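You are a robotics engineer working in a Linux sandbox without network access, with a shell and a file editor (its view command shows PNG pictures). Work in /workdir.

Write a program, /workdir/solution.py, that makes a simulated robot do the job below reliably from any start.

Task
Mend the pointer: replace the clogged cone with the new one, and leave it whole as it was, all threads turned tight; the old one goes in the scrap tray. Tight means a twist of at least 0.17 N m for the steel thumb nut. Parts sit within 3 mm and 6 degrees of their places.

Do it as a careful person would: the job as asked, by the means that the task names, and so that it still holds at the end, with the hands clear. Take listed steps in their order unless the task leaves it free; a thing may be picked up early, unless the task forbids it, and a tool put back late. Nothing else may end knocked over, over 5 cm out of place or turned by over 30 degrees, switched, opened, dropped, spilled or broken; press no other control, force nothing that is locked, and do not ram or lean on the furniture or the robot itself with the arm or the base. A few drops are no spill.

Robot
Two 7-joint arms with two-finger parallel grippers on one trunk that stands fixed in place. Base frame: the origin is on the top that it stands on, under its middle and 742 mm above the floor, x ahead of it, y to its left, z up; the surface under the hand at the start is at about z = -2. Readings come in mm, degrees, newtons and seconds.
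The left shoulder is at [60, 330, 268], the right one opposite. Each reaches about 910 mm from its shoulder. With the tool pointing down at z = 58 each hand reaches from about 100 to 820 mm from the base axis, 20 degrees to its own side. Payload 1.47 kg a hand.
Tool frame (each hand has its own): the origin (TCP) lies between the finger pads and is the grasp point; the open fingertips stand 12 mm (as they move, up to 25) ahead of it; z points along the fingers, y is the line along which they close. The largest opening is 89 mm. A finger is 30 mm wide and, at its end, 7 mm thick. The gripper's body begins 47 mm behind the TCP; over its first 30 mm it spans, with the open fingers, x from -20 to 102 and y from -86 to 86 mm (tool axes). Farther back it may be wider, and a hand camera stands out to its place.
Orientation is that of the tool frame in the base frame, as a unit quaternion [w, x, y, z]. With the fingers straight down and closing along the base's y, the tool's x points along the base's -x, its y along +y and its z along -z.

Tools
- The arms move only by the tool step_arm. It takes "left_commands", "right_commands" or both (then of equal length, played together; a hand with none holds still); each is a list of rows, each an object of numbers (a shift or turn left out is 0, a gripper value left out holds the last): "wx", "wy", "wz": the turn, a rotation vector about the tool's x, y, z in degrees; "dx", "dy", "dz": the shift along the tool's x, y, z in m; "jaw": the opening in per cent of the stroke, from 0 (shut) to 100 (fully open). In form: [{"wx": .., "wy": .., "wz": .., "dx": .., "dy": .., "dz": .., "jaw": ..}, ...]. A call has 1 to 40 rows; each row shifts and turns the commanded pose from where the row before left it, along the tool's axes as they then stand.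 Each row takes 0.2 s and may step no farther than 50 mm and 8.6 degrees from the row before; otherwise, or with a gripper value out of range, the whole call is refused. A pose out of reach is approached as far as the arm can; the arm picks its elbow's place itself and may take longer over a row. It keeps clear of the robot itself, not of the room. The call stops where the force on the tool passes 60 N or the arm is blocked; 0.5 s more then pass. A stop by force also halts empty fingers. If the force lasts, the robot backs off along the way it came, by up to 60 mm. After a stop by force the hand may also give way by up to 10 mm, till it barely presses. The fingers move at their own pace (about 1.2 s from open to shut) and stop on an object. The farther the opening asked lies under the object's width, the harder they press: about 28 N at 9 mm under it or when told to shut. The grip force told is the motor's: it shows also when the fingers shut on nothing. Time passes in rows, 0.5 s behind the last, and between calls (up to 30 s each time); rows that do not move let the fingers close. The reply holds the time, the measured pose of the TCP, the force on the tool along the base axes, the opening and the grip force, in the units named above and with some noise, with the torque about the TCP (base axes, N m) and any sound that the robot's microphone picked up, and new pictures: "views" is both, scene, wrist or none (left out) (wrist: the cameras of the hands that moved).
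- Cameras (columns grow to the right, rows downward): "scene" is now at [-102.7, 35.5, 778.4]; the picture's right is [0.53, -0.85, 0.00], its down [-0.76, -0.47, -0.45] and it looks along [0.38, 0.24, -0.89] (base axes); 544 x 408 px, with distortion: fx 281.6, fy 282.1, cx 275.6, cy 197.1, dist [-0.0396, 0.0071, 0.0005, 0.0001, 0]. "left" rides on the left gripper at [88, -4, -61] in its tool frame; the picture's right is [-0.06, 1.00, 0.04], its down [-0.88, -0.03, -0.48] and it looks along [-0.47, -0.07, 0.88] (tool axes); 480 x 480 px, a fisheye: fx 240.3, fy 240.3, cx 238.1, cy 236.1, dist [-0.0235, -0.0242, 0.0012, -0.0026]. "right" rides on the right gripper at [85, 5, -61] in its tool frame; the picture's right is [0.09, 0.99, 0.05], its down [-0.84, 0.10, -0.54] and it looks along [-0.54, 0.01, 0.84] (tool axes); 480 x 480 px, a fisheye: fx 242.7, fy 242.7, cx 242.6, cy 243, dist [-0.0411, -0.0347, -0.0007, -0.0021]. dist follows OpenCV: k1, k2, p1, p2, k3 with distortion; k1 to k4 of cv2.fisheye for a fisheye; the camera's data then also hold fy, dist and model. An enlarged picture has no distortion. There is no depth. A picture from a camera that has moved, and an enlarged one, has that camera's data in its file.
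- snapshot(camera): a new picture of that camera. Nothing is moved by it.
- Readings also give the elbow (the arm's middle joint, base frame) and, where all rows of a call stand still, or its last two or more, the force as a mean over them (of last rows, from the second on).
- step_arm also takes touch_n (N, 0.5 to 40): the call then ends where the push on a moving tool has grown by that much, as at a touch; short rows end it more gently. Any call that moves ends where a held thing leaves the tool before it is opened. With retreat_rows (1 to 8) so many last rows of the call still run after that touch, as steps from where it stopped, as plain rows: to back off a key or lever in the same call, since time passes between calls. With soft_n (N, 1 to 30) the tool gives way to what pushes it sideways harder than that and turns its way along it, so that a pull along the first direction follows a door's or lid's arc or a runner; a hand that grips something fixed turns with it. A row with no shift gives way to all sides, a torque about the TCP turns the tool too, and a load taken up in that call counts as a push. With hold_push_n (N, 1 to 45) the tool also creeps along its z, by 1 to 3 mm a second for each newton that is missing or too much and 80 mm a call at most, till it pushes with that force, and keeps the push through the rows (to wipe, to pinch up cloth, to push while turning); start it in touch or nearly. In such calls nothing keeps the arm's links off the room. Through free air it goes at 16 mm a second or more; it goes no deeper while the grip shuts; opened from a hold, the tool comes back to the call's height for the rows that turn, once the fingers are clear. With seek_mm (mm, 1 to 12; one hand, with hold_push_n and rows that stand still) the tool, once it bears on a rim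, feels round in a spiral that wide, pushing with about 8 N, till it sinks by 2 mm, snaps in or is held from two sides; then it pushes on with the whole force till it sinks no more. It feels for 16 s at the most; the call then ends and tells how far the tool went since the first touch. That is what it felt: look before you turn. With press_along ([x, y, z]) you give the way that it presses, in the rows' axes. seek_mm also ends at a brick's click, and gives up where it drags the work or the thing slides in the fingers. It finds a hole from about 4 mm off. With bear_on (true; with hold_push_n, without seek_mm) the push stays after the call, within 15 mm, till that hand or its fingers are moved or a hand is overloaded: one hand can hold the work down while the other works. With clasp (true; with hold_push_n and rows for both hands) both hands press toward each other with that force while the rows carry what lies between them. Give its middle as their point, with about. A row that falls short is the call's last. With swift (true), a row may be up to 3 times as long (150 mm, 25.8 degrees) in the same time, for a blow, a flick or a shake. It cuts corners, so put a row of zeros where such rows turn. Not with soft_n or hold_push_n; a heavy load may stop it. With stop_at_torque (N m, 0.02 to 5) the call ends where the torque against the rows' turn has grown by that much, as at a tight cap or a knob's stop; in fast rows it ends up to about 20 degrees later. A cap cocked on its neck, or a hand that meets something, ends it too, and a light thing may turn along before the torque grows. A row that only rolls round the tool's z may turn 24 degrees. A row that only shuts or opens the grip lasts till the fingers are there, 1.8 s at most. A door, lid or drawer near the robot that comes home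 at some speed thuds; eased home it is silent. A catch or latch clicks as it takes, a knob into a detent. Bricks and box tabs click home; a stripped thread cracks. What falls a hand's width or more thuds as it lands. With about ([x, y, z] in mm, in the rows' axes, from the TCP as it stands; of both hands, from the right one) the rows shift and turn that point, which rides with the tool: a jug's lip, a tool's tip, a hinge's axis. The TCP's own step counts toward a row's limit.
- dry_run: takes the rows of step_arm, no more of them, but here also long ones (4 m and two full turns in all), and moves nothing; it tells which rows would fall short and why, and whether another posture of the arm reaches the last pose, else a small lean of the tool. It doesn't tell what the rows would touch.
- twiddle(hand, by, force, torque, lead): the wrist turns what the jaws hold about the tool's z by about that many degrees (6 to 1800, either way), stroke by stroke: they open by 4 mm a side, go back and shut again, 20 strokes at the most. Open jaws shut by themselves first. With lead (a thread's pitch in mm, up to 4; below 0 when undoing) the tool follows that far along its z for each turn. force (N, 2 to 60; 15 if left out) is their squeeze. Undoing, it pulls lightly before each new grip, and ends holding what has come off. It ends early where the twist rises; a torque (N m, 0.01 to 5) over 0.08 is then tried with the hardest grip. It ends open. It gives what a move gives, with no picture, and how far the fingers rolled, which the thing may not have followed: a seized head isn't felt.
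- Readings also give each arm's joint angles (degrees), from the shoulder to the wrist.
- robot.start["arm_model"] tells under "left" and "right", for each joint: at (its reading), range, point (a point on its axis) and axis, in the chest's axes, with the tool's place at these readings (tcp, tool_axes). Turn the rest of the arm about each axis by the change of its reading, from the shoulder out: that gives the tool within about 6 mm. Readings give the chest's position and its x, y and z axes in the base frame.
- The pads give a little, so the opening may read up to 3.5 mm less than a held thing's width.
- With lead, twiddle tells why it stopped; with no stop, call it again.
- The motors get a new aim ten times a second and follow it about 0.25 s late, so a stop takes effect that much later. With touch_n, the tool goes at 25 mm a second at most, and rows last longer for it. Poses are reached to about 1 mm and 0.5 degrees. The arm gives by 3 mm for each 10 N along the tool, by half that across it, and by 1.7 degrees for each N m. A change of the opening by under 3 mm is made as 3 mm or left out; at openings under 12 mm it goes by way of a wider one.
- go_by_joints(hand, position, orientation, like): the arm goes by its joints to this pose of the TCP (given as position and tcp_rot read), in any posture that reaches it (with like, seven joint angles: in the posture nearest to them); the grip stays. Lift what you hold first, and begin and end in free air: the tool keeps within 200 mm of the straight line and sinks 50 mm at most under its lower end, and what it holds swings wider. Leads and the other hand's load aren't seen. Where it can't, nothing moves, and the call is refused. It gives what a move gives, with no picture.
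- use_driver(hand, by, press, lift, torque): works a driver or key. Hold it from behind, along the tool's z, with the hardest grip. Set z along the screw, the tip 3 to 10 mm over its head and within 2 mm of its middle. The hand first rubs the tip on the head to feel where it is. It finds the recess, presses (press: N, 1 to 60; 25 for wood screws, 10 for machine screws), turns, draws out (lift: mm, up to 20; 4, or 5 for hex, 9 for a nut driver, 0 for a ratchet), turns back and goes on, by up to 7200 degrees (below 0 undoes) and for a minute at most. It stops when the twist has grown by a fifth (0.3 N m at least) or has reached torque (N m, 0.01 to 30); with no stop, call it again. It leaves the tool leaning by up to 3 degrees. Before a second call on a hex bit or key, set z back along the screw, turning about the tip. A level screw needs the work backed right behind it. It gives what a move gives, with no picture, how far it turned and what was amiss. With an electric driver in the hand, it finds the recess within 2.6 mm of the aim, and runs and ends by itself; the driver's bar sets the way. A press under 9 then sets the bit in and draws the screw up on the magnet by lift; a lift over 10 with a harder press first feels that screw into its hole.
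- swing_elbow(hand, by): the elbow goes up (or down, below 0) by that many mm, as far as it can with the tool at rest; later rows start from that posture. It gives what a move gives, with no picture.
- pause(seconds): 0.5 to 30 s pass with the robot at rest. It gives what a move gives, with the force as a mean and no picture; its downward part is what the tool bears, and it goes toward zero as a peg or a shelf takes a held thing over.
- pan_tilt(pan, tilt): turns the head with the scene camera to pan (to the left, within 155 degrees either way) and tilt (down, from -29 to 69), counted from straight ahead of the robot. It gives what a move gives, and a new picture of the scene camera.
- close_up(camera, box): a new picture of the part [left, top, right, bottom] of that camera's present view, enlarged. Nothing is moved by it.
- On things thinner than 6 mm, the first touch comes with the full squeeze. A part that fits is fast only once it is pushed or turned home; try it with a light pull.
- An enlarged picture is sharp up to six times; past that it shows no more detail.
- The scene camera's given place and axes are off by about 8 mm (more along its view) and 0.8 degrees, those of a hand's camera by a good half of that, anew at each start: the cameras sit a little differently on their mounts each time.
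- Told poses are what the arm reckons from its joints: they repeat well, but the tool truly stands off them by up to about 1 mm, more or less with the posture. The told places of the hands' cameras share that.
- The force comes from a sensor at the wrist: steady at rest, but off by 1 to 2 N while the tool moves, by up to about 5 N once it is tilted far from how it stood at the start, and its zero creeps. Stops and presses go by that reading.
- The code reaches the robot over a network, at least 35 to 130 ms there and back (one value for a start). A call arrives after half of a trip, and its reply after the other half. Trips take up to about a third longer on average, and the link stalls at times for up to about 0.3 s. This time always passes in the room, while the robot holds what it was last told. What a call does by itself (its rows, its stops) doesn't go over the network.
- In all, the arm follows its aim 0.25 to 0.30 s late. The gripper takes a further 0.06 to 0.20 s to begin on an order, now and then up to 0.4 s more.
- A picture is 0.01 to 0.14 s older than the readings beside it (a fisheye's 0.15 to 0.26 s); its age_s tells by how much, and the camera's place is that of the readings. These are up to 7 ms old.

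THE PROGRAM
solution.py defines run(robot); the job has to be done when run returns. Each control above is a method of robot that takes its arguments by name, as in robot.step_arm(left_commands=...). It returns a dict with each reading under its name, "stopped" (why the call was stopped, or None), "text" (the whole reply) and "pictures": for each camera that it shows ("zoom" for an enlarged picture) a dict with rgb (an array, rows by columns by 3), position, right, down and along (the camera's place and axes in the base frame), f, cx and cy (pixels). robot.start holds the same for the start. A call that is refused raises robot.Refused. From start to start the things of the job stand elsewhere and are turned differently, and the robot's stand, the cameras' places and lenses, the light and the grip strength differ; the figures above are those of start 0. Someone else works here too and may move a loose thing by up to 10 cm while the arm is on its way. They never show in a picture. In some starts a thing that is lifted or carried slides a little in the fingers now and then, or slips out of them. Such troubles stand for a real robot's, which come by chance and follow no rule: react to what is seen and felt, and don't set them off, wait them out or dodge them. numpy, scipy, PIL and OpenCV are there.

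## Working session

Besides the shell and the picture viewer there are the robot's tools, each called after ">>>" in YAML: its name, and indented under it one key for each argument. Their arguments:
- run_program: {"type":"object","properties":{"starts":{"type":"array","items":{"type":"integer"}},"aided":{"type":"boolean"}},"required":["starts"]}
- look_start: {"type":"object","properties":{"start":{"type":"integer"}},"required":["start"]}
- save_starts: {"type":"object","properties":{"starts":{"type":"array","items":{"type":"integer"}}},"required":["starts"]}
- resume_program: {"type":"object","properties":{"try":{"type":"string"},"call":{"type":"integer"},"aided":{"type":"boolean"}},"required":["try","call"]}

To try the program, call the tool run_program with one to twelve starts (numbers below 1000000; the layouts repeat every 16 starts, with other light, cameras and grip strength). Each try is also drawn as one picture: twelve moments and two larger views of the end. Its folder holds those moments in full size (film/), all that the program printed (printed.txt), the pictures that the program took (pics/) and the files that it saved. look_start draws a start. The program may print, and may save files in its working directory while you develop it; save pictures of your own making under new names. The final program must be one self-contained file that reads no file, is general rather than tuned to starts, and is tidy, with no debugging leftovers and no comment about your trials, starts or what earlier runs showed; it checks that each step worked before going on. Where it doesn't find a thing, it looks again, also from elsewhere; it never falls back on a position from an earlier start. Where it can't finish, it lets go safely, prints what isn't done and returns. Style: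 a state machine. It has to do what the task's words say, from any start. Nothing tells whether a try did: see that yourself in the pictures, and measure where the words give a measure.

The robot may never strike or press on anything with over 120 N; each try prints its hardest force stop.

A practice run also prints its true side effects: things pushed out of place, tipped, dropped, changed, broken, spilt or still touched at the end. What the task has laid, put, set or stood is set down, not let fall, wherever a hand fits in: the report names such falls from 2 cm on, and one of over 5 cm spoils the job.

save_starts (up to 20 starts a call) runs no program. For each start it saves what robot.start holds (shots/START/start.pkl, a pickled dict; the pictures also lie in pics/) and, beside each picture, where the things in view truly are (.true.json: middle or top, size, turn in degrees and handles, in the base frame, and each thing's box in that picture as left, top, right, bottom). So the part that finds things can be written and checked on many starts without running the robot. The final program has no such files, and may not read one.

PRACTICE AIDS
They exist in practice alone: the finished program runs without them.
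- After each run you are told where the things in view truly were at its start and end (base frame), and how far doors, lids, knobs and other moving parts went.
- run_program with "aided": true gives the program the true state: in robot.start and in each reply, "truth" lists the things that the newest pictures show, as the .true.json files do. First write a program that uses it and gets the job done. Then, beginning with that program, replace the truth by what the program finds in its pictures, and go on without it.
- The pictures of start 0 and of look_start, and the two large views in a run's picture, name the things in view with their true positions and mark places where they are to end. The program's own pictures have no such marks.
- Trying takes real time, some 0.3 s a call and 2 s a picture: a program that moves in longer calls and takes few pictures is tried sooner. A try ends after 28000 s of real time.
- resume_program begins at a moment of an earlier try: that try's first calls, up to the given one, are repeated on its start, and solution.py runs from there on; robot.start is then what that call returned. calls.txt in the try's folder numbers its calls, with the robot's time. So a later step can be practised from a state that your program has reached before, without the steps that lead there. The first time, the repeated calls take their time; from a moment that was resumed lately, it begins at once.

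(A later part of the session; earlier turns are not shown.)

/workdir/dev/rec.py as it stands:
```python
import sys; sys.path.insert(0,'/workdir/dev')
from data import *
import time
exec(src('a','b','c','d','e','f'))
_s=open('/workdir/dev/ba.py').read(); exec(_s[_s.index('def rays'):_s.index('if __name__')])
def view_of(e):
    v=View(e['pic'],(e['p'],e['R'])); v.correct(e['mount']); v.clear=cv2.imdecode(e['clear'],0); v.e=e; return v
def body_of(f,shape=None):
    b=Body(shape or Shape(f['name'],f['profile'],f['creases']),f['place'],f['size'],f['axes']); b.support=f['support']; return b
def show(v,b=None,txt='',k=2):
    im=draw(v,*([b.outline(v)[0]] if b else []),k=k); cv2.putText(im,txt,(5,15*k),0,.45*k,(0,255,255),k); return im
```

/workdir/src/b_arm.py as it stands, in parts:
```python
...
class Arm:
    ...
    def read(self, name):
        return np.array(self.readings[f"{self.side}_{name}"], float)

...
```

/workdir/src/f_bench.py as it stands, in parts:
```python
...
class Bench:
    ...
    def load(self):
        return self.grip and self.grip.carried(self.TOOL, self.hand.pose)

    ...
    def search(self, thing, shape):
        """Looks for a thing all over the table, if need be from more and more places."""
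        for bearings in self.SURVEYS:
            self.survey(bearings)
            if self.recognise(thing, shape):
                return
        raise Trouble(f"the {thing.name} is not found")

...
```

```bash
cd /workdir && sed -n 1,330p src/g_job.py
```

```text
# ---------------------------------------------------------------- the job

State = Enum("State", "SURVEY MEASURE PLAN MAKE_ROOM PULL_HOOD UNDO_NUT LIFT_OFF PARK SCRAP FETCH "
                      "SET_ON TIGHTEN PRESS_HOOD SLIDE_BACK CHECK RECOVER FIND PICK_UP STAND_UP "
                      "GIVE_UP DONE")


class Job:
    """The state machine: each state's method does a step, checks it, and names the next state."""

    WORN, MENDED = [OLD, COLLAR, NUT, HOOD], [NEW, COLLAR, NUT, HOOD]
    TIGHT, TWIST = 0.17, 0.22       # N m: what is asked of the nut, and what is aimed at
    LEANS = -12.0, 66.0     # of the hand, as it takes a fallen part and as it stands it up

    def __init__(self, robot):
        self.bench = Bench(robot)
        self.hand, self.holder, self.eye = self.bench.hand, self.bench.holder, self.bench.eye
        self.stack = list(self.WORN)        # the parts on the base
        self.slack = 0.0        # how far the nut stands above its seat
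        self.measured = self.undone = self.scrapped = self.tight = self.pressed = False
        self.gripped = 0.0      # the width on which the fingers last shut
        self.cramped = False        # the arm's joints have drifted toward their ends
        self.home = self.tube = self.hood_yaw = None
        self.visits, self.troubles = Counter(), Counter()

    def run(self):
        state = State.SURVEY
        while state is not State.DONE:
            self.visits[state] += 1
            if self.troubles[state] > 6 or self.visits[state] > 90:
                state = State.GIVE_UP
            try:
                state = getattr(self, state.name.lower())()
            except Trouble as trouble:
                print(f"{state.name}: {trouble}")
                self.troubles[state] += 1
                self.cramped |= isinstance(trouble, OutOfReach)
                state = State.RECOVER

    # ------------------------------------------------ shared moves

    @property
    def pointer(self):
        return self.bench.bodies[BASE]

    def width(self, part):
        return 2 * part.radius * self.bench.size

    def grasp_height(self, part):
        """Height of the TCP above a held part's foot."""
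        return part.hold * self.bench.size + tip_lead(self.width(part))

    def seat(self, part):
        return (part.seat + (self.slack if part is NUT else 0)) * self.bench.size

    def goal(self, part):
        return self.bench.bodies[TRAY if part is OLD else BASE].place

    def wished_yaw(self):
        """With the hood in the hand: the yaw that turns its tube to the side where it was."""
        load = self.bench.load
        return self.hand.yaw - azimuth(load.axes[:, 0]) if load.shape is HOOD else None

    def straddle(self, part, thing, foot, wish=None):
        """Brings the open fingers round a part, at the height foot on a thing; returns its body."""
        bench, hand = self.bench, self.hand
        height = foot + self.grasp_height(part)
        body = bench.visit(thing, height, self.width(part) + 18, wish)
        hand.move(body.top + 45 * UP, step=15)
        if not bench.look_at(thing, 5):
            raise Trouble(f"the {thing.name} is no longer under the hand")
        body = bench.bodies[thing]
        hand.move(at_height(body.place, hand.aim[2] - 10))
        if hand.feel_to(body.place + height * UP, 5, force=5):
            bench.blocked += [] if thing is BASE else [(body.place, hand.yaw)]
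            raise Trouble(f"the fingers met something on their way round the {part.name}")
        turn = bench.tube_bearing(body) - self.tube if part is HOOD and self.measured else 0
        return Body(part, body.place + foot * UP, bench.size, turned(turn * UP))

    def shut_on(self, part, width=None, play=1.5):
        """Shuts the fingers on a part, across its axis unless another width is given."""
        hand, self.gripped = self.hand, width or self.width(part)
        hand.set_jaws(self.gripped - 12)
        if not -3.5 < hand.width - self.gripped < play:
            raise Trouble(f"the fingers shut to {hand.width:.1f} mm, which is not the {part.name}")

    def grip_lost(self):
        return self.hand.width < self.gripped - 10

    def clasp(self, body):
        """Shuts the fingers on a body, and notes how it sits in them."""
        hand, part = self.hand, body.shape
        self.shut_on(part)
        across = hand.axes[:, 1]
        body = body.moved_to(body.place + across * (across @ (hand.position - body.place)))
        view = self.eye.close(body.middle, part.radius + 0.4 * part.height + 8)
        body = fit(body, [view], freedoms(1, 1, 0, 0.01))
        self.bench.bodies.pop(part, None)
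        self.bench.grip = body.carried(hand.pose, Bench.TOOL)

    def check_grip(self):
        """Looks how the held part sits now; tells whether that is still fit for fine work."""
        bench, hand = self.bench, self.hand
        body, axes = bench.load, hand.axes
        part = body.shape
        if self.grip_lost():
            raise Trouble(f"the {part.name} has left the fingers")
        view = self.eye.close(body.middle - 3 * UP, part.radius + 0.4 * part.height + 10)
        places = body.place - np.arange(-5, 0.7 * (part.height - part.hold), 0.5)[:, None] * UP
        freedom = np.zeros((4, 7))
        freedom[:3, :3], freedom[3, 4:] = (0.5 * axes[:, 0], 0.4 * axes[:, 1], 2 * UP), 2 * axes[:, 1]
        seen = fit(body.moved_to(places[agreement(body, [view], places, 0.6).argmax()]), [view], freedom)
        drift = np.linalg.norm(view.project(seen.middle) - view.project(body.middle))
        if seen.support > 0.45 and drift > 0.25 * view.pixels_per_mm(body.middle):
            bench.grip = seen.carried(hand.pose, Bench.TOOL)
        return (seen.support > 0.45 and seen.tilt < 3 and hand.width > self.width(part) - 2.5
                and bench.grip.place[2] < self.grasp_height(part) + 5)

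    def let_go(self):
        self.bench.grip = None
        self.hand.set_jaws(self.hand.width + 14)

    def set_down(self, place):
        """Lowers the held part till it rests at a place, and lets go; returns its body."""
        bench, hand, spot = self.bench, self.hand, self.bench.ground(place)
        target = hand.position + spot - bench.load.bottom
        hand.move(at_height(target, hand.aim[2]))
        touched = hand.feel_to(target + 6 * UP, 5) or hand.feel_to(target - 8 * UP, 1.2, 3)
        body = bench.load
        if not touched or body.bottom[2] > spot[2] + 12:
            raise Trouble(f"the {body.shape.name} did not come down where it should")
        self.let_go()
        return body.moved_to(body.place + (spot - body.bottom) * UP)

    def stacked(self, parts):
        """The pointer's shape with these parts on it."""
        shape = BASE
        for part in [HOOD] if HOOD in parts else parts:
            shape = shape.under(part, self.slack if part is NUT else 0)
        return shape

    def locate(self, part, last):
        bench = self.bench
        bench.retrace(part, last)
        if part is OLD:
            self.scrapped = bench.in_tray(bench.bodies[OLD].middle)
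            if self.scrapped:
                del bench.bodies[OLD]

    def fallen(self):
        return next((body for body in self.bench.bodies.values() if body.tilt > 20), None)

    def hold_base(self):
        """Has the second hand press the base down; returns the span of yaws that keep clear of it."""
        reach, bearing = self.hand.polar(self.bench.visit(BASE, 95, 70).place)
        self.holder.apply(self.bench)
        rolls = wrap(self.holder.toward - 180 - bearing) + np.array([-45, 45])
        return bearing + np.clip(rolls, *self.hand.rolls(reach))

    def touch_hood(self):
        """Sets the fingertips on the hood, either side of its tube; returns the height of its top."""
        bench, hand = self.bench, self.hand
        top = bench.visit(BASE, 120, 22, self.tube).top
        tube = bench.tube_bearing(self.pointer)
        yaw = hand.yaw + wrap(2 * (tube - hand.yaw)) / 2
        hand.move(top + 55 * UP, downward(yaw), 15)
        if not hand.feel_to(top + 5 * UP, 1.4, 3):
            raise Trouble("the hood's top is not felt where it is seen")
        return hand.position[2] - tip_lead(hand.width)

    def slide_pointer(self, place):
        """Slides the closed pointer by its hood, taken as low as can be so that it does not tip."""
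        bench, hand, start = self.bench, self.hand, self.pointer.place
        reach, bearing = hand.polar(start)
        post = hand.foot + max(reach, bench.ROOMY) * heading(bearing)
        bench.travel(post, bench.best_yaw(post + 70 * UP, Arm.STROKE, BASE, bearing - 140), Arm.STROKE)
        above, beside = (hand.aim, hand.aim_axes), start - 13 * heading(hand.yaw)
        hand.move(beside + 150 * UP, hand.aim_axes @ turned((0, -18, 0)), 20)
        hand.feel_to(beside + 85 * UP, 5) or hand.feel_to(beside + 30 * UP, 2)
        if hand.aim[2] > start[2] + 84:
            raise Trouble("the fingers met something on their way round the hood")
        hand.move(hand.aim + 4 * UP)
        self.shut_on(HOOD)
        hand.move(hand.aim + UP)
        offset = hand.position - start
        for _ in range(2):
            hand.feel_to(hand.aim + at_height(place + offset - hand.position, 0), 3, force=28)
        self.pointer.place = at_height(hand.position - offset, start[2])
        hand.move(at_height(hand.position, hand.aim[2]))
        self.let_go()
        hand.play_freely(hand.rows_to(hand.aim + 95 * UP, step=15) + hand.rows_to(*above))
        if apart(self.pointer.place, place) > 8:
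            raise Trouble("the pointer does not slide")

    def nut_pose(self, yaw):
        return (self.pointer.place + (self.seat(NUT) + self.grasp_height(NUT)) * UP), downward(yaw)

    def regrip_rows(self, yaw):
        hand, width = self.hand, self.width(NUT)
        return ([hand.jaw_row(width + 8)] + hand.rows_to(*self.nut_pose(yaw))
                + [hand.jaw_row(width - 12)])

    def turn_rows(self, yaw):
        """Rows that turn the gripped nut to a yaw and follow its thread."""
        self.slack = np.clip(self.slack + PITCH * wrap(yaw - self.hand.yaw) / 360, 0, THREAD)
        return self.hand.rows_to(*self.nut_pose(yaw))

    # ------------------------------------------------ states

    def survey(self):
        hand = self.hand
        for arm, opening in ((hand, Arm.STROKE), (self.holder.arm, 0)):
            arm.move(at_height(arm.aim, Bench.HIGH + 40), opening=opening)
        self.holder.prepare()
        hand.take_posture(hand.foot + 300 * heading(-5) + (Bench.HIGH + 10) * UP, downward(-95),
                          [5, -35, 0, 130, 0, 82, 90])
        self.bench.search(BASE, BASE.under(HOOD))
        return State.MEASURE

    def measure(self):
        """Finds the camera's mount and the pointer's size from all round, and heights by a touch."""
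        bench, hand, eye = self.bench, self.hand, self.eye
        pointer, views, sightings = self.pointer, [], []
        reach, bearing = hand.polar(pointer.place)
        centre = hand.foot + max(reach, 185) * heading(bearing)
        bench.travel(centre, bearing - 90, Arm.STROKE, z=bench.z + 230)
        for roll, z, ahead in ((-90, 230, 0), (-60, 190, -20), (-60, 145, 0), (-105, 160, 60),
                               (-105, 145, 0), (-150, 145, 0), (-150, 190, 0)):
            hand.sweep(centre + ahead * heading(bearing + roll) + (bench.z + z) * UP, bearing + roll)
            views.append(eye.close(pointer.middle, 85))
            places = pointer.place + disc(30, 2)
            sightings.append(places[agreement(pointer, views[-1:], places, 2.5).argmax()])
        mount = eye.mount.copy()
        pointer = fit(pointer.moved_to(np.median(sightings, axis=0)), views,
                      freedoms(10, 10, 10, 0.03, 0, 0, 0, 4, 4, 0, 0.5, 0.5, 0.5),
                      (9, 7, 4, 2, 1, 0.6, 0.4, 0.4), mount)
        if pointer.support < 0.6:
            raise Trouble("the views of the pointer do not agree")
        eye.mount, bench.bodies[BASE] = mount, pointer
        bench.z, bench.size = pointer.place[2], pointer.size
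        bench.remap()
        if bench.awkwardness(pointer.place) > 10:
            return State.MAKE_ROOM
        self.tube = bench.tube_bearing(pointer, views)
        error = self.touch_hood() - pointer.top[2]
        eye.mount[2] -= error
        bench.z += error
        self.pointer.place[2] = bench.z
        bench.remap()
        for thing in (NEW, TRAY):
            if not bench.recognise(thing, thing):
                bench.search(thing, thing)
        self.measured = True
        return State.PLAN

    def plan(self):
        """Names the next step from what is on the base and in the hand."""
        bench, load = self.bench, self.bench.load
        self.pointer.shape = self.stacked(self.stack)
        if load:
            ready = OLD not in self.stack and bench.suits(self.goal(load.shape))
            if ready and load.shape is OLD:
                return State.SCRAP
            if load.tilt > 30:
                return State.STAND_UP
            return State.SET_ON if ready else State.PARK
        if bench.stray:
            return State.FIND
        if self.fallen():
            return State.PICK_UP
        if self.stack == self.WORN:
            return State.PULL_HOOD
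        if OLD in self.stack:
            return State.LIFT_OFF if self.undone else State.UNDO_NUT
        if NUT in self.stack and not self.tight:
            return State.TIGHTEN
        if self.stack != self.MENDED or not self.scrapped:
            return State.FETCH
        if not self.pressed:
            return State.PRESS_HOOD
        return State.CHECK if self.home is None else State.SLIDE_BACK

    def make_room(self):
        if self.home is None:
            self.home = self.pointer.place.copy()
        self.slide_pointer(self.bench.work_place())
        return State.MEASURE

    def pull_hood(self):
        hand = self.hand
        wish = self.hold_base().mean()
        body = self.straddle(HOOD, BASE, self.seat(HOOD), wish)
        self.hood_yaw, tare = hand.yaw, hand.force
        self.clasp(body)
        start = hand.position
        hand.press(-40, tare, until=lambda: hand.position[2] > start[2] + 4)
        hand.move(start + 14 * UP, step=3)
        if not self.check_grip():
            raise Trouble("the hood has slid in the fingers")
        self.holder.withdraw()
        self.stack.remove(HOOD)
        return State.PLAN

    def undo_nut(self):
        hand, (first, last) = self.hand, self.hold_base()
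        self.straddle(NUT, BASE, self.seat(NUT), (first + last) / 2)
        for _ in range(int(1200 / (last - first))):
            rows = []
            for _ in range(3):
                rows += self.regrip_rows(first) + self.turn_rows(last)
            hand.play_freely(rows)
            if self.slack > 0.8 * THREAD and not hand.feel_to(hand.aim + 3.5 * UP, 1, force=5):
                self.slack, self.undone = THREAD, True
                self.holder.withdraw()
                hand.play_freely(hand.rows_to(*self.nut_pose(hand.yaw), 1))
                self.let_go()
                return State.PLAN
        raise Trouble("the nut does not come off")

    def lift_off(self):
        hand, part = self.hand, self.stack[-1]
        self.bench.suit_posture(self.pointer.place, self.goal(part))
        self.clasp(self.straddle(part, BASE, self.seat(part)))
        top = hand.aim[2] + (SPINDLE - 1) * self.bench.size - self.seat(part)
        for _ in range(4):
            if not hand.feel_to(at_height(hand.aim, top), 4, 9):
                break
            hand.resync()
```

```bash
cd /workdir && sed -n '331,$p' src/g_job.py
```

```text
        else:
            self.undone = part is not NUT
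            raise Trouble(f"the {part.name} sticks on the spindle")
        if not self.check_grip():
            raise Trouble(f"the {part.name} has slid in the fingers")
        self.stack.remove(part)
        return State.PLAN

    def park(self):
        bench, part = self.bench, self.bench.grip.shape
        spot = bench.parking_spot(part, self.goal(part))
        bench.travel(spot, bench.best_yaw(spot + self.grasp_height(part) * UP, self.width(part) + 18,
                                          wish=self.wished_yaw()))
        self.check_grip()
        bench.bodies[part] = Body(part, self.set_down(spot).bottom, bench.size)
        bench.rise()
        if not bench.look_at(part, 10):
            bench.stray = bench.bodies.pop(part)
        return State.PLAN

    def scrap(self):
        bench = self.bench
        tray = bench.visit(TRAY, 32, self.width(OLD) + 14, ahead=20)
        self.check_grip()
        bench.stray = self.set_down(tray.place)
        return State.FIND

    def fetch(self):
        part = self.MENDED[len(self.stack)] if self.scrapped else OLD
        self.bench.suit_posture(self.bench.bodies[part].place, self.goal(part))
        wish = None
        if part is HOOD:
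            hood = self.bench.visit(HOOD, self.grasp_height(HOOD), self.width(HOOD) + 18)
            wish = self.hood_yaw + self.bench.tube_bearing(hood) - self.tube
        self.clasp(self.straddle(part, part, 0, wish))
        return State.PLAN

    def set_on(self):
        bench, hand, part = self.bench, self.hand, self.bench.grip.shape
        wish = self.wished_yaw()
        bench.visit(BASE, self.seat(part) + self.grasp_height(part), self.width(part) + 14, wish, 30)
        if not self.check_grip() or (wish is not None and abs(wrap(wish - hand.yaw)) > 2.5):
            return State.PARK
        if not bench.look_at(BASE, 5):
            raise Trouble("the pointer is no longer under the hand")
        guide = NUT if part is HOOD else TIP
        guide = Body(guide, self.pointer.point(guide.seat * UP), bench.size)
        guide = fit(guide, [self.eye.close(guide.middle, 20, bench.load)], freedoms(0.5, 0.5),
                    (1, 0.5, 0.3))
        start = guide.top + 3 * UP - hand.aim_axes @ bench.grip.place
        drop = guide.top[2] + 3 - bench.z - self.seat(part)
        bench.rise(start[2] + 3)
        hand.move(at_height(start, hand.aim[2]), step=15)
        for shift in [0, *1.5 * heading(np.arange(0, 360, 60)), *3 * heading(np.arange(0, 360, 36))]:
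            hand.home_in(start + shift)
            if not (hand.feel_to(at_height(hand.aim, start[2] - 8), 1.2, 11)
                    or hand.feel_to(hand.aim - drop * UP, 2, 7)):
                raise Trouble(f"the {part.name} does not come to rest on the pointer")
            firm = self.check_grip()
            if bench.load.place[2] < bench.z + self.seat(part) + 3:
                self.let_go()
                self.stack.append(part)
                return State.PLAN
            hand.move(at_height(hand.aim, start[2]), step=5)
            if not firm:
                raise Trouble(f"the {part.name} has tilted or slid in the fingers")
        raise Trouble(f"the {part.name} does not go on")

    def tighten(self):
        hand, (last, first) = self.hand, self.hold_base()
        self.straddle(NUT, BASE, self.seat(NUT), (first + last) / 2)
        for _ in range(int(3600 / (first - last))):
            hand.play_freely(self.regrip_rows(first))
            if hand.play(self.turn_rows(last), stop_at_torque=0.09):
                break
        else:
            raise Trouble("the nut does not come to its seat")
        self.slack, twists = 0.0, []
        hand.play_freely(self.regrip_rows(first))
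        for yaw in np.arange(first, last, -3.0):
            hand.play_freely(self.turn_rows(yaw - 3))
            twists.append(hand.read("torque")[2])
            if len(twists) > 4 and min(twists[-3:]) > self.TWIST:
                break
        self.let_go()
        twist = np.convolve(twists, np.ones(4) / 4).max()       # single readings scatter widely
        if twist < self.TIGHT + 0.02:
            raise Trouble(f"the nut takes only {twist:.2f} N m")
        print(f"The nut is tightened with {twist:.2f} N m.")
        self.tight = True
        self.bench.rise()
        self.holder.withdraw()
        return State.PLAN

    def press_hood(self):
        hand = self.hand
        self.touch_hood()
        tare, start = hand.force, hand.position
        hand.press(48, tare, until=lambda: hand.heard("snap"))
        hand.play(hand.rows_to(start + 3 * UP, step=4))
        hand.move(start + 3 * UP, opening=22)
        hand.feel_to(start - 8 * UP, 1.2, 3)
        gap = hand.position[2] - tip_lead(hand.width) - self.pointer.top[2]
        if gap > 0.7:
            raise Trouble(f"the hood stands {gap:.1f} mm above its seat")
        self.pressed = True
        return State.PLAN

    def slide_back(self):
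        self.slide_pointer(self.home)
        self.home = None
        return State.PLAN

    def check(self):
        """Takes a last look at the pointer and into the tray, and clears the hand."""
        bench = self.bench
        bench.hover(self.pointer.place, -100)
        if not bench.look_at(BASE, 15):
            bench.search(BASE, self.pointer.shape)
        self.locate(OLD, bench.visit(TRAY, 150, 70).place)
        if not self.scrapped:
            return State.PLAN
        print("The pointer is mended, and the clogged cone is in the scrap tray.")
        return State.DONE

    def recover(self):
        """Gets both hands free again, and notes a part that has left the fingers."""
        bench, hand, load = self.bench, self.hand, self.bench.load
        hand.play([{}, {}])
        if load and self.grip_lost():
            bench.grip, bench.stray = None, load
        elif load and load.shape in self.stack:
            hand.feel_to(hand.aim - 70 * UP, 2.5, force=6)
            bench.grip, bench.stray = None, load
        if not bench.grip:
            hand.set_jaws(hand.width + (22 if load else 6))
        bench.rise()
        hand.move(hand.aim, downward(hand.yaw))
        self.holder.withdraw()
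        if self.cramped:
            self.cramped = False
            bench.change_posture(hand.posture)
        return State.PLAN if self.measured else State.SURVEY

    def find(self):
        """Looks where a part has come to rest: on its seat, in the tray or on the table."""
        bench, part, last = self.bench, self.bench.stray.shape, self.bench.stray.bottom
        under = [other for other in self.stack if other is not part]
        self.stack = under
        if apart(last, self.pointer.place) < 40:
            bench.travel(self.pointer.place, self.hand.yaw, Arm.STROKE)
            scores = []
            for parts in (under, under + [part]):
                self.pointer.shape = self.stacked(parts)
                scores.append(agreement(self.pointer, [self.eye.close(self.pointer.middle, 70)],
                                        self.pointer.place + disc(6, 0.7), 0.7).max())
            if scores[1] > scores[0]:
                self.stack = under + [part]
        self.pointer.shape = self.stacked(self.stack)
        if part not in self.stack:
            self.locate(part, last)
        bench.stray = None
        return State.PLAN

    def pick_up(self):
        """Takes a fallen part: with its top toward the camera, or else in any way that has room."""
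        bench, hand, body = self.bench, self.hand, self.fallen()
        part, opening = body.shape, self.width(body.shape) + 14
        if hand.polar(body.middle)[0] > 260 and hand.posture is not Posture.PLAIN:
            bench.change_posture(Posture.PLAIN)
        bench.suit_posture(body.middle)
        yaws, gaps = bench.yaws(body.middle + 17 * UP, opening, part)
        turns = wrap(yaws + 180 - azimuth(body.axes[:, 2])) * (body.tilt < 170)
        quarters = np.round(turns / 90).astype(int)
        costs = (((turns - 90 * quarters) / 4) ** 2
                 + np.choose(abs(quarters), (0, np.inf if part is HOOD else 12, 5)))
        best = np.argmax(np.minimum(gaps, 10) + np.minimum(gaps, 0) - costs)
        yaw, quarter = yaws[best], quarters[best] % (2 if part is COLLAR else 4)
        body = body.lying(body.bottom, body.tilt, yaw + 180 - 90 * quarter)
        width = part.height * bench.size if quarter % 2 else self.width(part)
        axes = downward(yaw) @ turned((0, self.LEANS[0], 0))
        pads = np.clip(part.waist - 15, -9, 0) * (quarter == 0), 0, tip_lead(width) - 8
        p = (body.middle if quarter % 2 else body.point(part.waist * UP)) - axes @ pads
        p[2] = max(p[2], body.bottom[2] + 1.5 - (hand_points(width) @ axes[2]).min())
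        bench.travel(p, yaw, opening)
        hand.move(p + 70 * UP, axes, 15)
        there = bench.look_at(part, 3)
        bench.stray = bench.bodies.pop(part)
        if not there:
            raise Trouble(f"the {part.name} is no longer under the hand")
        for p in p + np.outer((0, -8, 8), heading(yaw)):
            hand.move(p + 60 * UP)
            if not hand.feel_to(p, 4) or hand.aim[2] < p[2] + 3:
                break
            bench.rise(p[2] + 60)
        else:
            bench.blocked.append((p, yaw))
            raise Trouble(f"the fingers met something on their way round the {part.name}")
        self.shut_on(part, width, 0.4 * width)
        bench.stray = None
        bench.grip = body.carried(hand.pose, Bench.TOOL)
        hand.move(p + 25 * UP, step=8)
        hand.move(p + 35 * UP, downward(yaw))
        return State.PLAN

    def stand_up(self):
        """Tips the held part toward upright, or else lays it where it can be taken better."""
        bench, hand, part = self.bench, self.hand, self.bench.grip.shape
        flat, over = (turned((0, lean, 0)) for lean in self.LEANS)
        tipped = bench.grip.carried(Bench.TOOL, (hand.aim, downward(0) @ over))
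        helps = tipped.tilt < bench.load.tilt - 10 and hand.posture is Posture.PLAIN
        found = helps and bench.leaning_spot(over)
        if found:
            spot, yaw = found
        else:
            spot = bench.parking_spot(part, hand.foot + 330 * heading(hand.polar(hand.aim)[1]), 265)
            yaw = bench.best_yaw(spot + 30 * UP, self.width(part) + 14)
        bench.travel(spot, yaw)
        bench.rise(spot[2] + 90)
        hand.move(hand.aim, downward(yaw) @ (over if found else flat))
        bench.stray = self.set_down(spot)
        return State.RECOVER

    def give_up(self):
        """Sets down what is held, clears both hands, and tells what is left undone."""
        bench, hand = self.bench, self.hand
        steps = [self.recover, lambda: bench.grip and self.park(),
                 lambda: bench.grip and hand.feel_to(at_height(hand.aim, bench.z), 3),
                 self.let_go, bench.rise, self.holder.withdraw]
        for step in steps:
            try:
                step()
            except Trouble as trouble:
                print(f"GIVE_UP: {trouble}")
        done = {"the clogged cone into the scrap tray": self.scrapped,
                **{f"the {part.name} on": part in self.stack and OLD not in self.stack
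                   for part in self.MENDED},
                "the nut tight": self.tight, "the hood pressed home": self.pressed,
                "the pointer back in its place": self.home is None, "the last look": False}
        print("Not done: " + "; ".join(step for step in done if not done[step]) + ".")
        return State.DONE


def run(robot):
    Job(robot).run()
```

```bash
cd /workdir && cat dev/trace.py dev/hard.py dev/ed.py dev/wl.py dev/kin.py; cat dev/l dev/sm; ls; ls tries 2>/dev/null | tail -12
```

```text
# ======== development tracing (not part of the final program)
import pickle, sys, traceback
np.set_printoptions(precision=2,suppress=True,linewidth=200)
_D=[]; _J={}; _T={}
def _log(*a): print(*a,file=open('log.txt','a'))
def _who():
    f=sys._getframe(2); n=[]
    while f and f.f_code.co_name!='run':
        if f.f_code.co_name[0] not in '_<' and f.f_code.co_name not in('play','play_freely','call'): n.append(f.f_code.co_name)
        f=f.f_back
    return '/'.join(n[::-1])
_call0=Arm.call; _N=[0]
def _call(self,tool,**a):
    _N[0]+=1
    r=_call0(self,tool,**a); tt=r.get('truth'); tt=tt.get('things',tt) if isinstance(tt,dict) else tt; _J['truth']=tt
    if tool not in('snapshot','close_up','dry_run'):
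        extra=[l for l in r['text'].split('\n') if l.startswith('heard') or 'out of reach' in l]
        _log(_N[0],'t%.0f'%r['t'],self.side[0],_who(),self.position,'y%.1f'%(azimuth(self.axes[:,1])-90),'F',self.force,'T%.2f'%self.read('torque')[2],'w%.1f'%self.width,'J',np.r_[self.read('joint angles'),self.read('elbow')[1]].astype(int),'TOUCH' if 'changed by as much' in (r['stopped'] or '') else (r['stopped'] or '')[:150],*extra)
        h=_J['job'].holder
        if h.bearing and self.side=='left': _log('      HOLD',h.arm.position,'F',h.arm.force,'Jr',h.arm.read('joint angles').astype(int))
    for t in tt or []:
        if 'centre' in t and 'tone' not in t['name']:
            k=(t['centre'],t['yaw'],t['tilt'])
            if _T.get(t['name'])!=k: _log('      TRUE',t['name'],*k,t['foot_top_z']); _T[t['name']]=k
    return r
Arm.call=_call
_view0=Eye.view
def _view(self,picture,load):
    v=_view0(self,picture,load)
    v.rec=dict(n=_N[0],tag=_who(),cam='left',pic={**picture,'rgb':cv2.imencode('.png',picture['rgb'])[1]},p=self.arm.position,R=self.arm.axes,w=self.arm.width,truth=_J.get('truth'),mount=self.mount.copy(),clear=cv2.imencode('.png',v.clear)[1],fits=[],z=_J['job'].bench.z,size=_J['job'].bench.size)
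    _D.append(v.rec); return v
Eye.view=_view
_fit0=fit
def fit(body,views,*a,**k):
    b=_fit0(body,views,*a,**k)
    _J.get('quiet') or _log('   ',_N[0],'fit',_who().split('/')[-1],b.shape.name,b.place,'d',b.place-body.place,'size %.3f tilt %.1f sup %.2f'%(b.size,np.degrees(np.arccos(min(1,b.axes[2,2]))),b.support),'agree %.2f'%_J.get('agree',0))
    for v in views: v.rec['fits'].append(dict(name=b.shape.name,profile=getattr(b.shape,'profile',None),creases=getattr(b.shape,'creases',None),place=b.place.copy(),size=b.size,axes=b.axes,support=b.support))
    return b
_ag0=agreement
def agreement(*a):
    s=_ag0(*a); _J['agree']=s.max(); return s
def DEBUG(l):
    b=l['body']; o=sorted(zip(l['scores'],l['bodies']),key=lambda x:-x[0]); alt=next(((s,x) for s,x in o if x.axes[:,2]@b.axes[:,2]<0.8),(0,b))
    _J['dbg']='score %.2f sup %.2f pres %.2f red %d tilt %.0f alt %.2f/%.0f'%(max(l['scores']),b.support,presence(b,l['views'],b.place[None])[0],l['red'],b.tilt,alt[0],alt[1].tilt)
    for v in l['views']: v.rec.update(part=[k for k,x in _SH.items() if x is l['part']][0],spot=l['spot'],level=v.level,clear=cv2.imencode('.png',v.clear)[1])
_ex0=Bench.examine
def _ex(self,part,spot):
    _J['quiet']=1; ok=_ex0(self,part,spot); _J['quiet']=0; b=self.bodies.get(part)
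    _log('    examine',part.name,spot,*((b.middle,'toward %.0f'%(azimuth(b.axes[:,2]))) if ok else ['NO']),_J['dbg']); return ok
Bench.examine=_ex
_rec0=Bench.recognise
def _rec(self,thing,*a):
    ok=_rec0(self,thing,*a); _log('    recognise',thing.name,ok,self.bodies[thing].place if ok else ''); return ok
Bench.recognise=_rec
import io, zlib, base64
_SH={k:globals()[k] for k in 'BASE OLD NEW COLLAR NUT HOOD TRAY'.split()}
_SNAP={}; _RESUME=None
def _dump(job,state):
    class P(pickle.Pickler):
        def persistent_id(s,o):
            if o is job.hand.robot: return 'robot'
            if o is job.hand.readings: return 'readings'
            for k,v in _SH.items():
                if o is v: return k
            if isinstance(o,type) and globals().get(o.__name__) is o: return ('cls',o.__name__)
            if isinstance(o,State): return ('state',o.name)
            if isinstance(o,View):
                if not hasattr(o,'png'): o.png=cv2.imencode('.png',o.picture['rgb'])[1].tobytes()
                _V[id(o)]=(o,{**o.picture,'rgb':o.png},o.tool,cv2.imencode('.png',o.clear)[1])
                return ('view',id(o),o.eye,o.axes)
            if isinstance(o,Table): return ('table',o.views,o.z)
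    f=io.BytesIO(); P(f).dump(job); _SNAP[_N[0]]=(state,f.getvalue())
_V={}
def _undump(robot,blob,views):
    readings=dict(robot.start)
    class U(pickle.Unpickler):
        def persistent_load(s,k):
            if k=='robot': return robot
            if k=='readings': return readings
            if isinstance(k,str): return _SH[k]
            if k[0]=='cls': return globals()[k[1]]
            if k[0]=='state': return State[k[1]]
            if k[0]=='table': return Table(k[1],k[2])
            pic,tool,clear=views[k[1]]
            v=View({**pic,'rgb':cv2.imdecode(np.frombuffer(pic['rgb'],np.uint8),1)},tool); v.clear=cv2.imdecode(clear,0); v.eye,v.axes=k[2:]; v.rec={'fits':[]}; return v
    return U(io.BytesIO(blob)).load()
def _wrap_state(name):
    f=getattr(Job,name)
    def g(self):
        if _J.get('jump'): return State[_J.pop('jump').upper()]
        if name in('plan','recover'): _dump(self,name)
        _log('==',name,_N[0])
        try: return f(self)
        except Trouble as t: _log('!! TROUBLE',t); raise
    g.__code__=g.__code__.replace(co_name='_g'); setattr(Job,name,g)
def run(robot):
    for s in State:
        if hasattr(Job,s.name.lower()): _wrap_state(s.name.lower())
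    if _RESUME:
        n,state,blob,views=pickle.loads(zlib.decompress(base64.b64decode(_RESUME)))
        job=_undump(robot,blob,views); _N[0]=n; _J['jump']=state; job.troubles.clear(); _patch(job)
    else: job=Job(robot)
    _J['job']=job
    try: job.run()
    except Exception: _log(traceback.format_exc()); print("CRASH",traceback.format_exc()[-100:])
    _log('END mount',job.eye.mount,'z %.2f size %.3f'%(job.bench.z,job.bench.size))
    pickle.dump(_D,open('data.pkl','wb')); pickle.dump((_SNAP,{k:v[1:] for k,v in _V.items()}),open('snap.pkl','wb'))
def _patch(job): pass
Job.TWIST=5.0
def sub(f,a,b):
    import glob
    f=glob.glob('/workdir/src/'+f+'_*.py')[0] if len(f)==1 else f
    s=open(f).read(); assert s.count(a)==1,(f,s.count(a),a); open(f,'w').write(s.replace(a,b))
def between(f,a,b,new):
    import glob
    f=glob.glob('/workdir/src/'+f+'_*.py')[0] if len(f)==1 else f
    s=open(f).read(); assert s.count(a)==1,(f,s.count(a),a); i=s.index(a); j=s.index(b,i+len(a)); open(f,'w').write(s[:i]+new+s[j:])
exec(open('/workdir/dev/rec.py').read())
WD=pickle.load(open('/workdir/wide.pkl','rb'))
for d in WD.values():
    for e in d['W']: e['pic']['rgb']=cv2.imdecode(e['pic']['rgb'],1)
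def wviews(n,cal=True):
    V=[view_of(e) for e in WD[n]['W']]
    if cal:
        for v in V: v.correct(WD[n]['mount'])
    return V
def tr(n,name): return [t for t in WD[n]['T'] if t['name']==name]
import pickle,numpy as np,sys
exec(open('/workdir/src/a_geometry.py').read())
from scipy.optimize import least_squares
np.set_printoptions(precision=0,suppress=True,linewidth=200)
_s=pickle.load(open('/workdir/shots/0/start.pkl','rb'))
def fk(side,q):
    m=_s['arm_model'][side]; R=np.eye(3); t=np.zeros(3); P=[]
    for a,p,d in zip(m['axis'],np.array(m['point']),np.array(q)-m['at']):
        P.append(R@p+t); r=turned(np.array(a)/np.linalg.norm(a)*d); t=R@(p-r@p)+t; R=R@r
    c=np.array([0,0,268.]); return R@m['tcp']+t+c,R@np.array(m['tool_axes']).T,np.array(P)+c
def ik(side,p,ax,like):
    rg=np.array(_s['arm_model'][side]['range']).T
    def f(q):
        a,b,_=fk(side,q); return np.r_[a-p,5*Rotation.from_matrix(b.T@ax).as_rotvec(degrees=True),0.02*(q-like)]
    r=least_squares(f,np.clip(like,rg[0]+1,rg[1]-1),bounds=rg); return r.x,np.abs(r.fun[:6]).max()
L={0:(231,-12),1:(195,4),2:(315,-13),3:(285,-30),4:(287,9),5:(195,8),6:(308,15),7:(353,-46),8:(353,-55),9:(249,10),10:(200,18),11:(193,-48),12:(251,28),14:(351,3)}
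LF=np.array([60,330,0.]); RF=np.array([60,-330,0.])
#!/bin/bash
# l RUN FROM_REGEX N [width] [exclude]: prints N log lines from the first match
awk -v p="$2" '$0~p{f=1} f' /workdir/runs/$1/log.txt | grep -vE "${5:-HOLD}" | head -$3 | sed -E "${J:+#}"'s/ J \[[^]]*\]//'| sed -E 's/ +/ /g; s#[a-z_/]*/([a-z_]+/[a-z_]+) #\1 #' | cut -c1-${4:-140}
#!/usr/bin/env python3
# sm PREFIX: one summary for each run
import sys,glob,re
for d in sorted(glob.glob('/workdir/runs/%s*'%sys.argv[1]),key=lambda d:int(d.split('start')[-1])):
    try: L=open(d+'/log.txt').read().split('\n')
    except OSError: print(d,'no log'); continue
    st=[l.split()[1] for l in L if l.startswith('==') and 'plan' not in l]
    norm='survey measure pull_hood park undo_nut lift_off park lift_off park lift_off scrap find fetch set_on fetch set_on fetch set_on tighten fetch set_on press_hood check'.split()
    ex=list(st)
    for s in norm:
        if s in ex: ex.remove(s)
    def before(w):
        o=[]
        for i,l in enumerate(L):
            if 'heard: '+w in l:
                p=[x for x in L[:i] if re.match(r'\d+ t',x)][-1]; o.append(re.search(r'F \[([^]]*)\]',p).group(1).split()[2])
        return o
    other=[l.split()[0]+':'+l.split('heard:')[1] for l in L if 'heard:' in l and not re.search('heard: (pop|snap)$',l)]
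    n=int(d.split('start')[-1]); print(n,'L%d'%(n%16),'extra',' '.join(ex),'| pop',*before('pop'),'snap',*before('snap'),*other)
    for i,l in enumerate(L):
        if 'TROUBLE' in l: print('    ',[x for x in L[:i] if x.startswith('==')][-1],l[11:110], L[i+1])
dev
mk.sh
mont.py
pics
runs
shots
solution.py
src
start0
wide.pkl
```

```bash
cd /workdir && ls runs | grep -E 'start(7|8|23|24|40|55|103|104|3|19|83|11|27|43|59|107)$' | tail -22 | tr '\n' ' '; echo; python3 - <<'E'
import pickle
s=pickle.load(open('/workdir/shots/0/start.pkl','rb'))
print(s['arm_model']['right']['range'])
E
r=$(ls runs | grep '^055.*start104'); grep -E ' r ' runs/$r/log.txt | sed -E 's/ +/ /g; s#[a-z_/]*/([a-z_]+/[a-z_]+) #\1 #' | cut -c1-190 | sed -n 1,70p
```

```text
030_start11 030_start8 032_start11 032_start3 032_start7 032_start8 037_start11 037_start3 037_start7 038_start11 038_start3 041_start3 044_start19 044_start23 044_start24 044_start59 046_start19 046_start23 046_start59 055_start103 055_start104 055_start107 
[[-175.0, 175.0], [-116.0, 118.0], [-175.0, 175.0], [-3.0, 181.0], [-175.0, 175.0], [-95.0, 178.0], [-175.0, 175.0]]
2 t3 r survey/move [ 445.1 -126.2 375.2] y-0.1 F [-0.1 -0.4 -0.1] T0.00 w0.0 J [ 36 -7 -7 100 -1 86 -151 -328] 
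3 t5 r prepare/take_posture [ 289.4 -136.7 355.3] y-20.0 F [ 0. -0.7 -0.1] T0.01 w0.0 J [ 41 -34 0 126 0 87 -119 -411] 
4 t10 r go/take_posture [ 320.3 -111.7 335. ] y-50.0 F [-0.2 -0.7 -0.1] T0.03 w0.0 J [ 11 -38 10 136 -150 -40 56 -349] 
5 t12 r prepare/move [ 395.1 -272.1 335.3] y-80.2 F [ 0.1 -0.3 -0.5] T0.02 w0.0 J [ -11 -37 7 135 -156 -39 63 -295] 
6 t13 r go/take_posture [ 394.7 -271.6 335.1] y-80.2 F [-0.1 -0.3 -0.3] T0.01 w0.0 J [ -14 -37 8 136 -153 -39 60 -287] 
37 t61 r go/take_posture [198.2 -75.9 209.8] y-28.8 F [ 0.1 -0.2 -0.2] T0.01 w0.0 J [ 34 -48 1 165 -135 -27 30 -433] 
39 t63 r apply/move [205.5 -10.3 153.7] y-48.5 F [ 0.1 -0.4 -0.1] T0.03 w0.0 J [ 17 -40 44 161 -113 -11 51 -342] 
40 t64 r apply/move [212.2 -2.9 69.1] y-48.4 F [ 0. -0.6 -0.3] T0.04 w0.0 J [ 33 -9 36 161 -131 20 67 -306] 
41 t66 r apply/feel_to [220.3 2.5 38.5] y-48.4 F [ 0.1 -0.5 -0.2] T0.04 w0.0 J [ 33 1 36 159 -136 29 70 -277] 
42 t68 r hold_base/apply [226.1 7.3 38. ] y-48.4 F [-0.7 -0.8 -0.3] T0.01 w0.0 J [ 32 2 36 158 -136 29 69 -274] 
43 t71 r apply/feel_to [225.4 7. 32.6] y-48.3 F [-0.5 -0.8 0.6] T0.03 w0.0 J [ 32 4 36 158 -137 31 69 -270] TOUCH
44 t74 r hold_base/apply [224.7 6.6 32. ] y-48.4 F [-1.2 -7. 34.5] T0.09 w0.0 J [ 33 4 36 159 -137 34 71 -268] 
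58 t90 r withdraw/move [228.3 8. 49.9] y-48.2 F [-3.8 -4. -3.5] T0.04 w0.0 J [ 32 0 35 157 -135 25 67 -283] 
59 t92 r pull_hood/withdraw [198.7 -74.2 211.7] y-28.7 F [-0.1 -0.6 0. ] T0.02 w0.0 J [ 30 -49 3 167 -128 -29 23 -420] 
60 t94 r go/take_posture [ 395.2 -271.2 335.1] y-80.1 F [-0.2 -0.8 -0.2] T0.04 w0.0 J [ -17 -37 10 136 -151 -40 57 -280] 
71 t112 r go/take_posture [198.5 -75.3 210.1] y-28.5 F [ 0. -0.4 -0.2] T0.02 w0.0 J [ 40 -47 0 163 -143 -24 41 -446] 
73 t114 r apply/move [210.5 -5.2 154.4] y-48.5 F [ 0.1 -0.6 0. ] T0.05 w0.0 J [ 16 -37 45 159 -119 -10 57 -336] 
74 t115 r apply/move [217.6 1.5 68.9] y-48.5 F [ 0. -0.6 0.2] T0.04 w0.0 J [ 25 -8 44 159 -132 20 68 -300] 
75 t117 r apply/feel_to [227. 8. 37.7] y-48.5 F [ 0. -0.6 -0.3] T0.04 w0.0 J [ 24 3 43 158 -136 30 68 -273] 
76 t119 r hold_base/apply [231.3 11.7 37.7] y-48.5 F [-0.2 -0.7 -0.1] T0.04 w0.0 J [ 24 4 43 157 -136 30 68 -272] 
77 t121 r apply/feel_to [231.2 12.2 35.4] y-48.5 F [-0.5 -0.8 0.2] T0.01 w0.0 J [ 24 4 43 157 -136 30 68 -270] TOUCH
78 t125 r hold_base/apply [229.6 11.1 33.1] y-48.6 F [-2.8 -8.4 34. ] T0.01 w0.0 J [ 25 5 44 158 -137 35 70 -269] 
97 t234 r withdraw/move [233.8 14. 51.7] y-48.5 F [-3.4 -3.7 -1.6] T0.03 w0.0 J [ 24 0 43 156 -135 25 66 -281] 
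98 t237 r undo_nut/withdraw [198.8 -73.9 211. ] y-28.4 F [ 0.1 -0.6 -0.1] T0.03 w0.0 J [ 40 -47 0 164 -141 -24 38 -446] 
99 t238 r go/take_posture [ 394.8 -271.4 334.5] y-80.0 F [ 0. -0.6 -0.3] T0.05 w0.0 J [ -15 -37 9 136 -152 -40 58 -284] 
270 t491 r go/take_posture [198.8 -75.6 210.4] y-28.8 F [ 0.1 -0.3 -0.3] T0.03 w0.0 J [ 40 -47 0 164 -142 -24 40 -445] 
272 t492 r apply/move [229.7 -19.8 153.5] y-28.3 F [ 0. -0.4 0. ] T0.02 w0.0 J [ 74 -27 -26 161 -141 0 34 -425] 
273 t494 r apply/move [234.1 -10.9 69.1] y-28.4 F [ 0. -0.5 0. ] T0.03 w0.0 J [ 112 -12 -57 160 -169 18 68 -346] 
274 t496 r apply/feel_to [238.8 -1.2 37.4] y-28.4 F [-0.2 -0.5 0.1] T0.01 w0.0 J [ 160 -8 -103 158 -173 25 75 -299] 
275 t498 r hold_base/apply [242. 5. 37.7] y-28.4 F [ 0. -0.4 0. ] T0.01 w0.0 J [ 155 -16 -102 157 -167 26 61 -323] 
276 t500 r apply/feel_to [242.3 4.7 36. ] y-28.4 F [-0.1 -0.6 -0.2] T0.03 w0.0 J [ 154 -19 -102 157 -165 27 56 -332] TOUCH
277 t501 r hold_base/apply [240.7 1. 32.9] y-28.5 F [-0.2 -2.1 3.4] T0.02 w0.0 J [ 153 -20 -102 159 -167 30 56 -335] stopped in row 4 (right hand): the force on the tool passed its limit at 
281 t507 r withdraw/move [244.6 9.4 64.2] y-28.4 F [-2.3 -4.3 -1.4] T-0.02 w0.0 J [ 138 -19 -86 157 -161 22 51 -355] 
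282 t509 r recover/withdraw [199.7 -74.1 210.2] y-28.5 F [ 0. -0.4 -0.1] T0.01 w0.0 J [ 28 -49 4 167 -126 -29 20 -413] 
283 t511 r go/take_posture [ 394.9 -270.7 334.8] y-80.0 F [-0.1 -0.1 -0.3] T0.00 w0.0 J [ -17 -38 10 136 -151 -40 58 -279] 
286 t515 r go/take_posture [198.7 -75.1 209.8] y-28.6 F [ 0. -0.5 0. ] T0.03 w0.0 J [ 40 -47 0 164 -143 -24 40 -447] 
288 t516 r apply/move [211.2 -5.1 154.2] y-48.4 F [ 0.1 -0.4 -0.2] T0.03 w0.0 J [ 16 -37 45 159 -119 -10 57 -334] 
289 t518 r apply/move [218.4 1.9 69.2] y-48.3 F [-0.2 -0.5 0.1] T0.02 w0.0 J [ 27 -8 42 159 -132 20 67 -300] 
290 t520 r apply/feel_to [226.5 8.8 37.7] y-48.4 F [-0.2 -0.5 -0.1] T0.02 w0.0 J [ 26 3 42 158 -136 29 68 -273] 
291 t522 r hold_base/apply [231.3 12.9 37.8] y-48.4 F [ 0. -0.4 -0.4] T0.03 w0.0 J [ 26 4 41 157 -136 30 67 -271] 
292 t524 r apply/feel_to [231.3 12.8 35.6] y-48.4 F [-0.2 -0.6 0. ] T0.03 w0.0 J [ 26 4 41 157 -136 30 67 -271] TOUCH
293 t528 r hold_base/apply [231.6 13. 34.8] y-48.7 F [-1. -5.8 31.6] T-0.10 w0.0 J [ 26 5 42 158 -137 34 69 -269] 
383 t696 r withdraw/move [235.8 17. 54.2] y-48.5 F [-2. -1. -0.4] T0.03 w0.0 J [ 25 0 41 156 -134 25 66 -281] 
384 t699 r tighten/withdraw [198.6 -74.8 210. ] y-28.4 F [ 0.4 0. -0.2] T0.03 w0.0 J [ 38 -47 0 164 -139 -25 36 -441] 
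385 t701 r go/take_posture [ 395.4 -271. 335.4] y-79.9 F [ 0.2 -0.3 -0.4] T0.03 w0.0 J [ -15 -37 9 136 -152 -40 59 -284] 
```

```bash
cd /workdir && python3 - <<'E'
import glob,re,collections,numpy as np
R=collections.defaultdict(list)
for d in sorted(glob.glob('runs/0[345]*')):
    try: L=open(d+'/log.txt').read().split('\n')
    except OSError: continue
    n=int(d.split('start')[-1].split('_')[0])
    for i,l in enumerate(L):
        if ' r ' in l and 'apply/feel_to' in l and 'TOUCH' in l:
            nx=[x for x in L[i+1:i+6] if re.match(r'\d+ t',x)]
            if not nx or 'hold_base/apply ' not in nx[0]: continue
            x=nx[0]; a=[np.array(s.split(),float) for s in re.findall(r'\[([^]]*)\]',x)[:3]]
            y=float(re.search(r' y(\S+)',x).group(1))+90
            nat=np.degrees(np.arctan2(a[0][1]+330,a[0][0]-60))
            R[n%16].append((d[5:8],n,int(np.hypot(a[0][0]-60,a[0][1]+330)),int(y-nat),a[1].round().astype(int).tolist(),a[2].astype(int).tolist()[:7],'STOP' if 'stopped' in x else ''))
for k in sorted(R):
    rows=R[k] if k in(7,8) else R[k][-2:]
    for r in rows: print(k,*r)
E
```

```text
0 046 32 605 0 [-2, -10, 35] [50, 34, 17, 110, -162, 11, 62] 
0 054 32 606 5 [-3, -9, 35] [33, 39, 32, 109, -159, 10, 45] 
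1 051 33 664 21 [-2, -2, 32] [33, 56, 36, 88, -145, -7, 8] 
1 052 33 664 21 [-3, -1, 32] [33, 56, 35, 88, -144, -7, 8] 
2 055 98 620 0 [-4, -6, 34] [38, 38, 22, 107, -155, 11, 52] 
2 055 98 621 0 [-3, -7, 35] [40, 38, 20, 106, -157, 11, 55] 
3 046 19 529 0 [-2, -2, 33] [-71, -50, 126, 141, -28, -53, -39] 
3 046 19 530 0 [-3, 0, 32] [-70, -50, 126, 141, -28, -53, -39] 
4 055 100 720 0 [1, -7, 34] [59, 52, 4, 77, -140, -2, 44] 
4 055 100 720 0 [2, -6, 34] [59, 52, 5, 78, -140, -1, 43] 
5 046 69 675 27 [-2, -6, 34] [38, 59, 28, 81, -130, -15, -7] 
5 046 69 681 37 [-3, -3, 33] [46, 65, 17, 64, -133, -33, -6] 
6 049 38 703 0 [-1, -6, 34] [58, 49, 7, 83, -146, 1, 47] 
6 049 38 703 0 [-2, -6, 34] [57, 49, 9, 84, -146, 1, 47] 
7 037 7 422 0 [-2, -2, 35] [90, 34, -33, 162, -11, -62, -68] 
7 037 7 430 -22 [-1, -9, 36] [61, 10, 4, 148, -137, 29, 69] 
7 037 7 431 -22 [1, -10, 35] [64, 9, 1, 148, -137, 30, 70] 
7 044 23 421 0 [0, -3, 33] [153, -37, -108, 152, -157, 32, 32] 
7 044 23 429 0 [-2, -4, 33] [154, -37, -108, 151, -156, 33, 33] 
7 044 23 428 0 [-1, -5, 33] [154, -37, -108, 151, -155, 32, 32] 
7 046 23 422 0 [0, -3, 33] [153, -37, -107, 152, -156, 32, 32] 
7 046 23 421 0 [0, -3, 34] [152, -37, -107, 152, -156, 32, 32] 
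7 046 23 427 0 [-2, -4, 33] [154, -37, -108, 151, -156, 32, 32] 
7 046 23 428 0 [-2, -5, 32] [154, -38, -108, 151, -155, 32, 31] 
7 055 103 422 0 [-1, -2, 32] [153, -36, -108, 152, -157, 32, 33] 
7 055 103 427 0 [-1, -4, 33] [154, -36, -108, 151, -156, 32, 33] 
8 030 8 375 -27 [0, -11, 37] [49, 4, 23, 158, -127, 35, 69] 
8 032 8 375 -28 [1, -8, 34] [112, 5, -38, 157, -128, 30, 73] 
8 032 8 380 -28 [3, -9, 36] [99, 5, -27, 156, -128, 31, 72] 
8 032 8 380 -28 [3, -10, 36] [80, 5, -7, 157, -127, 33, 71] 
8 032 8 386 -28 [3, -9, 36] [67, 5, 4, 156, -127, 33, 69] 
8 044 24 377 -27 [0, -6, 32] [2, 11, 68, 159, -126, 41, 62] 
8 044 24 385 -27 [-1, -4, 34] [3, 12, 67, 158, -126, 42, 60] 
8 044 24 383 -22 [-2, -6, 33] [27, 5, 41, 157, -137, 34, 69] 
8 055 104 374 -22 [-1, -7, 34] [33, 4, 36, 159, -137, 34, 71] 
8 055 104 380 -22 [-3, -8, 34] [25, 5, 44, 158, -137, 35, 70] 
8 055 104 377 0 [0, -2, 3] [153, -20, -102, 159, -167, 30, 56] STOP
8 055 104 383 -22 [-1, -6, 32] [26, 5, 42, 158, -137, 34, 69] 
9 055 105 701 0 [-1, -6, 33] [59, 49, 9, 84, -146, 1, 47] 
9 055 105 707 0 [-2, -8, 35] [59, 50, 8, 82, -144, 0, 45] 
10 047 42 713 32 [-6, -7, 34] [52, 69, 12, 53, -133, -33, 4] 
10 047 42 713 32 [-6, -5, 33] [53, 69, 12, 53, -133, -34, 4] 
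11 055 107 489 -16 [0, -7, 33] [37, 21, 40, 139, -139, 32, 53] 
11 055 107 490 -16 [-1, -9, 36] [46, 19, 31, 138, -140, 29, 57] 
12 049 44 763 10 [-2, -6, 34] [66, 68, -2, 49, -133, -21, 34] 
12 049 44 764 11 [-2, -7, 35] [67, 68, -4, 50, -128, -21, 30] 
13 055 109 653 0 [-4, -7, 35] [53, 41, 14, 98, -156, 6, 56] 
13 055 109 656 0 [-4, -7, 35] [50, 42, 17, 98, -151, 7, 49] 
14 055 110 724 0 [-4, -7, 35] [54, 53, 4, 77, -136, -2, 39] 
14 055 110 727 0 [-3, -5, 34] [53, 53, 6, 77, -136, -1, 39] 
15 043 31 646 -11 [-1, -8, 34] [75, 39, -10, 99, -146, 6, 68] 
15 043 31 652 -10 [-3, -7, 34] [76, 40, -10, 98, -147, 6, 70] 
```

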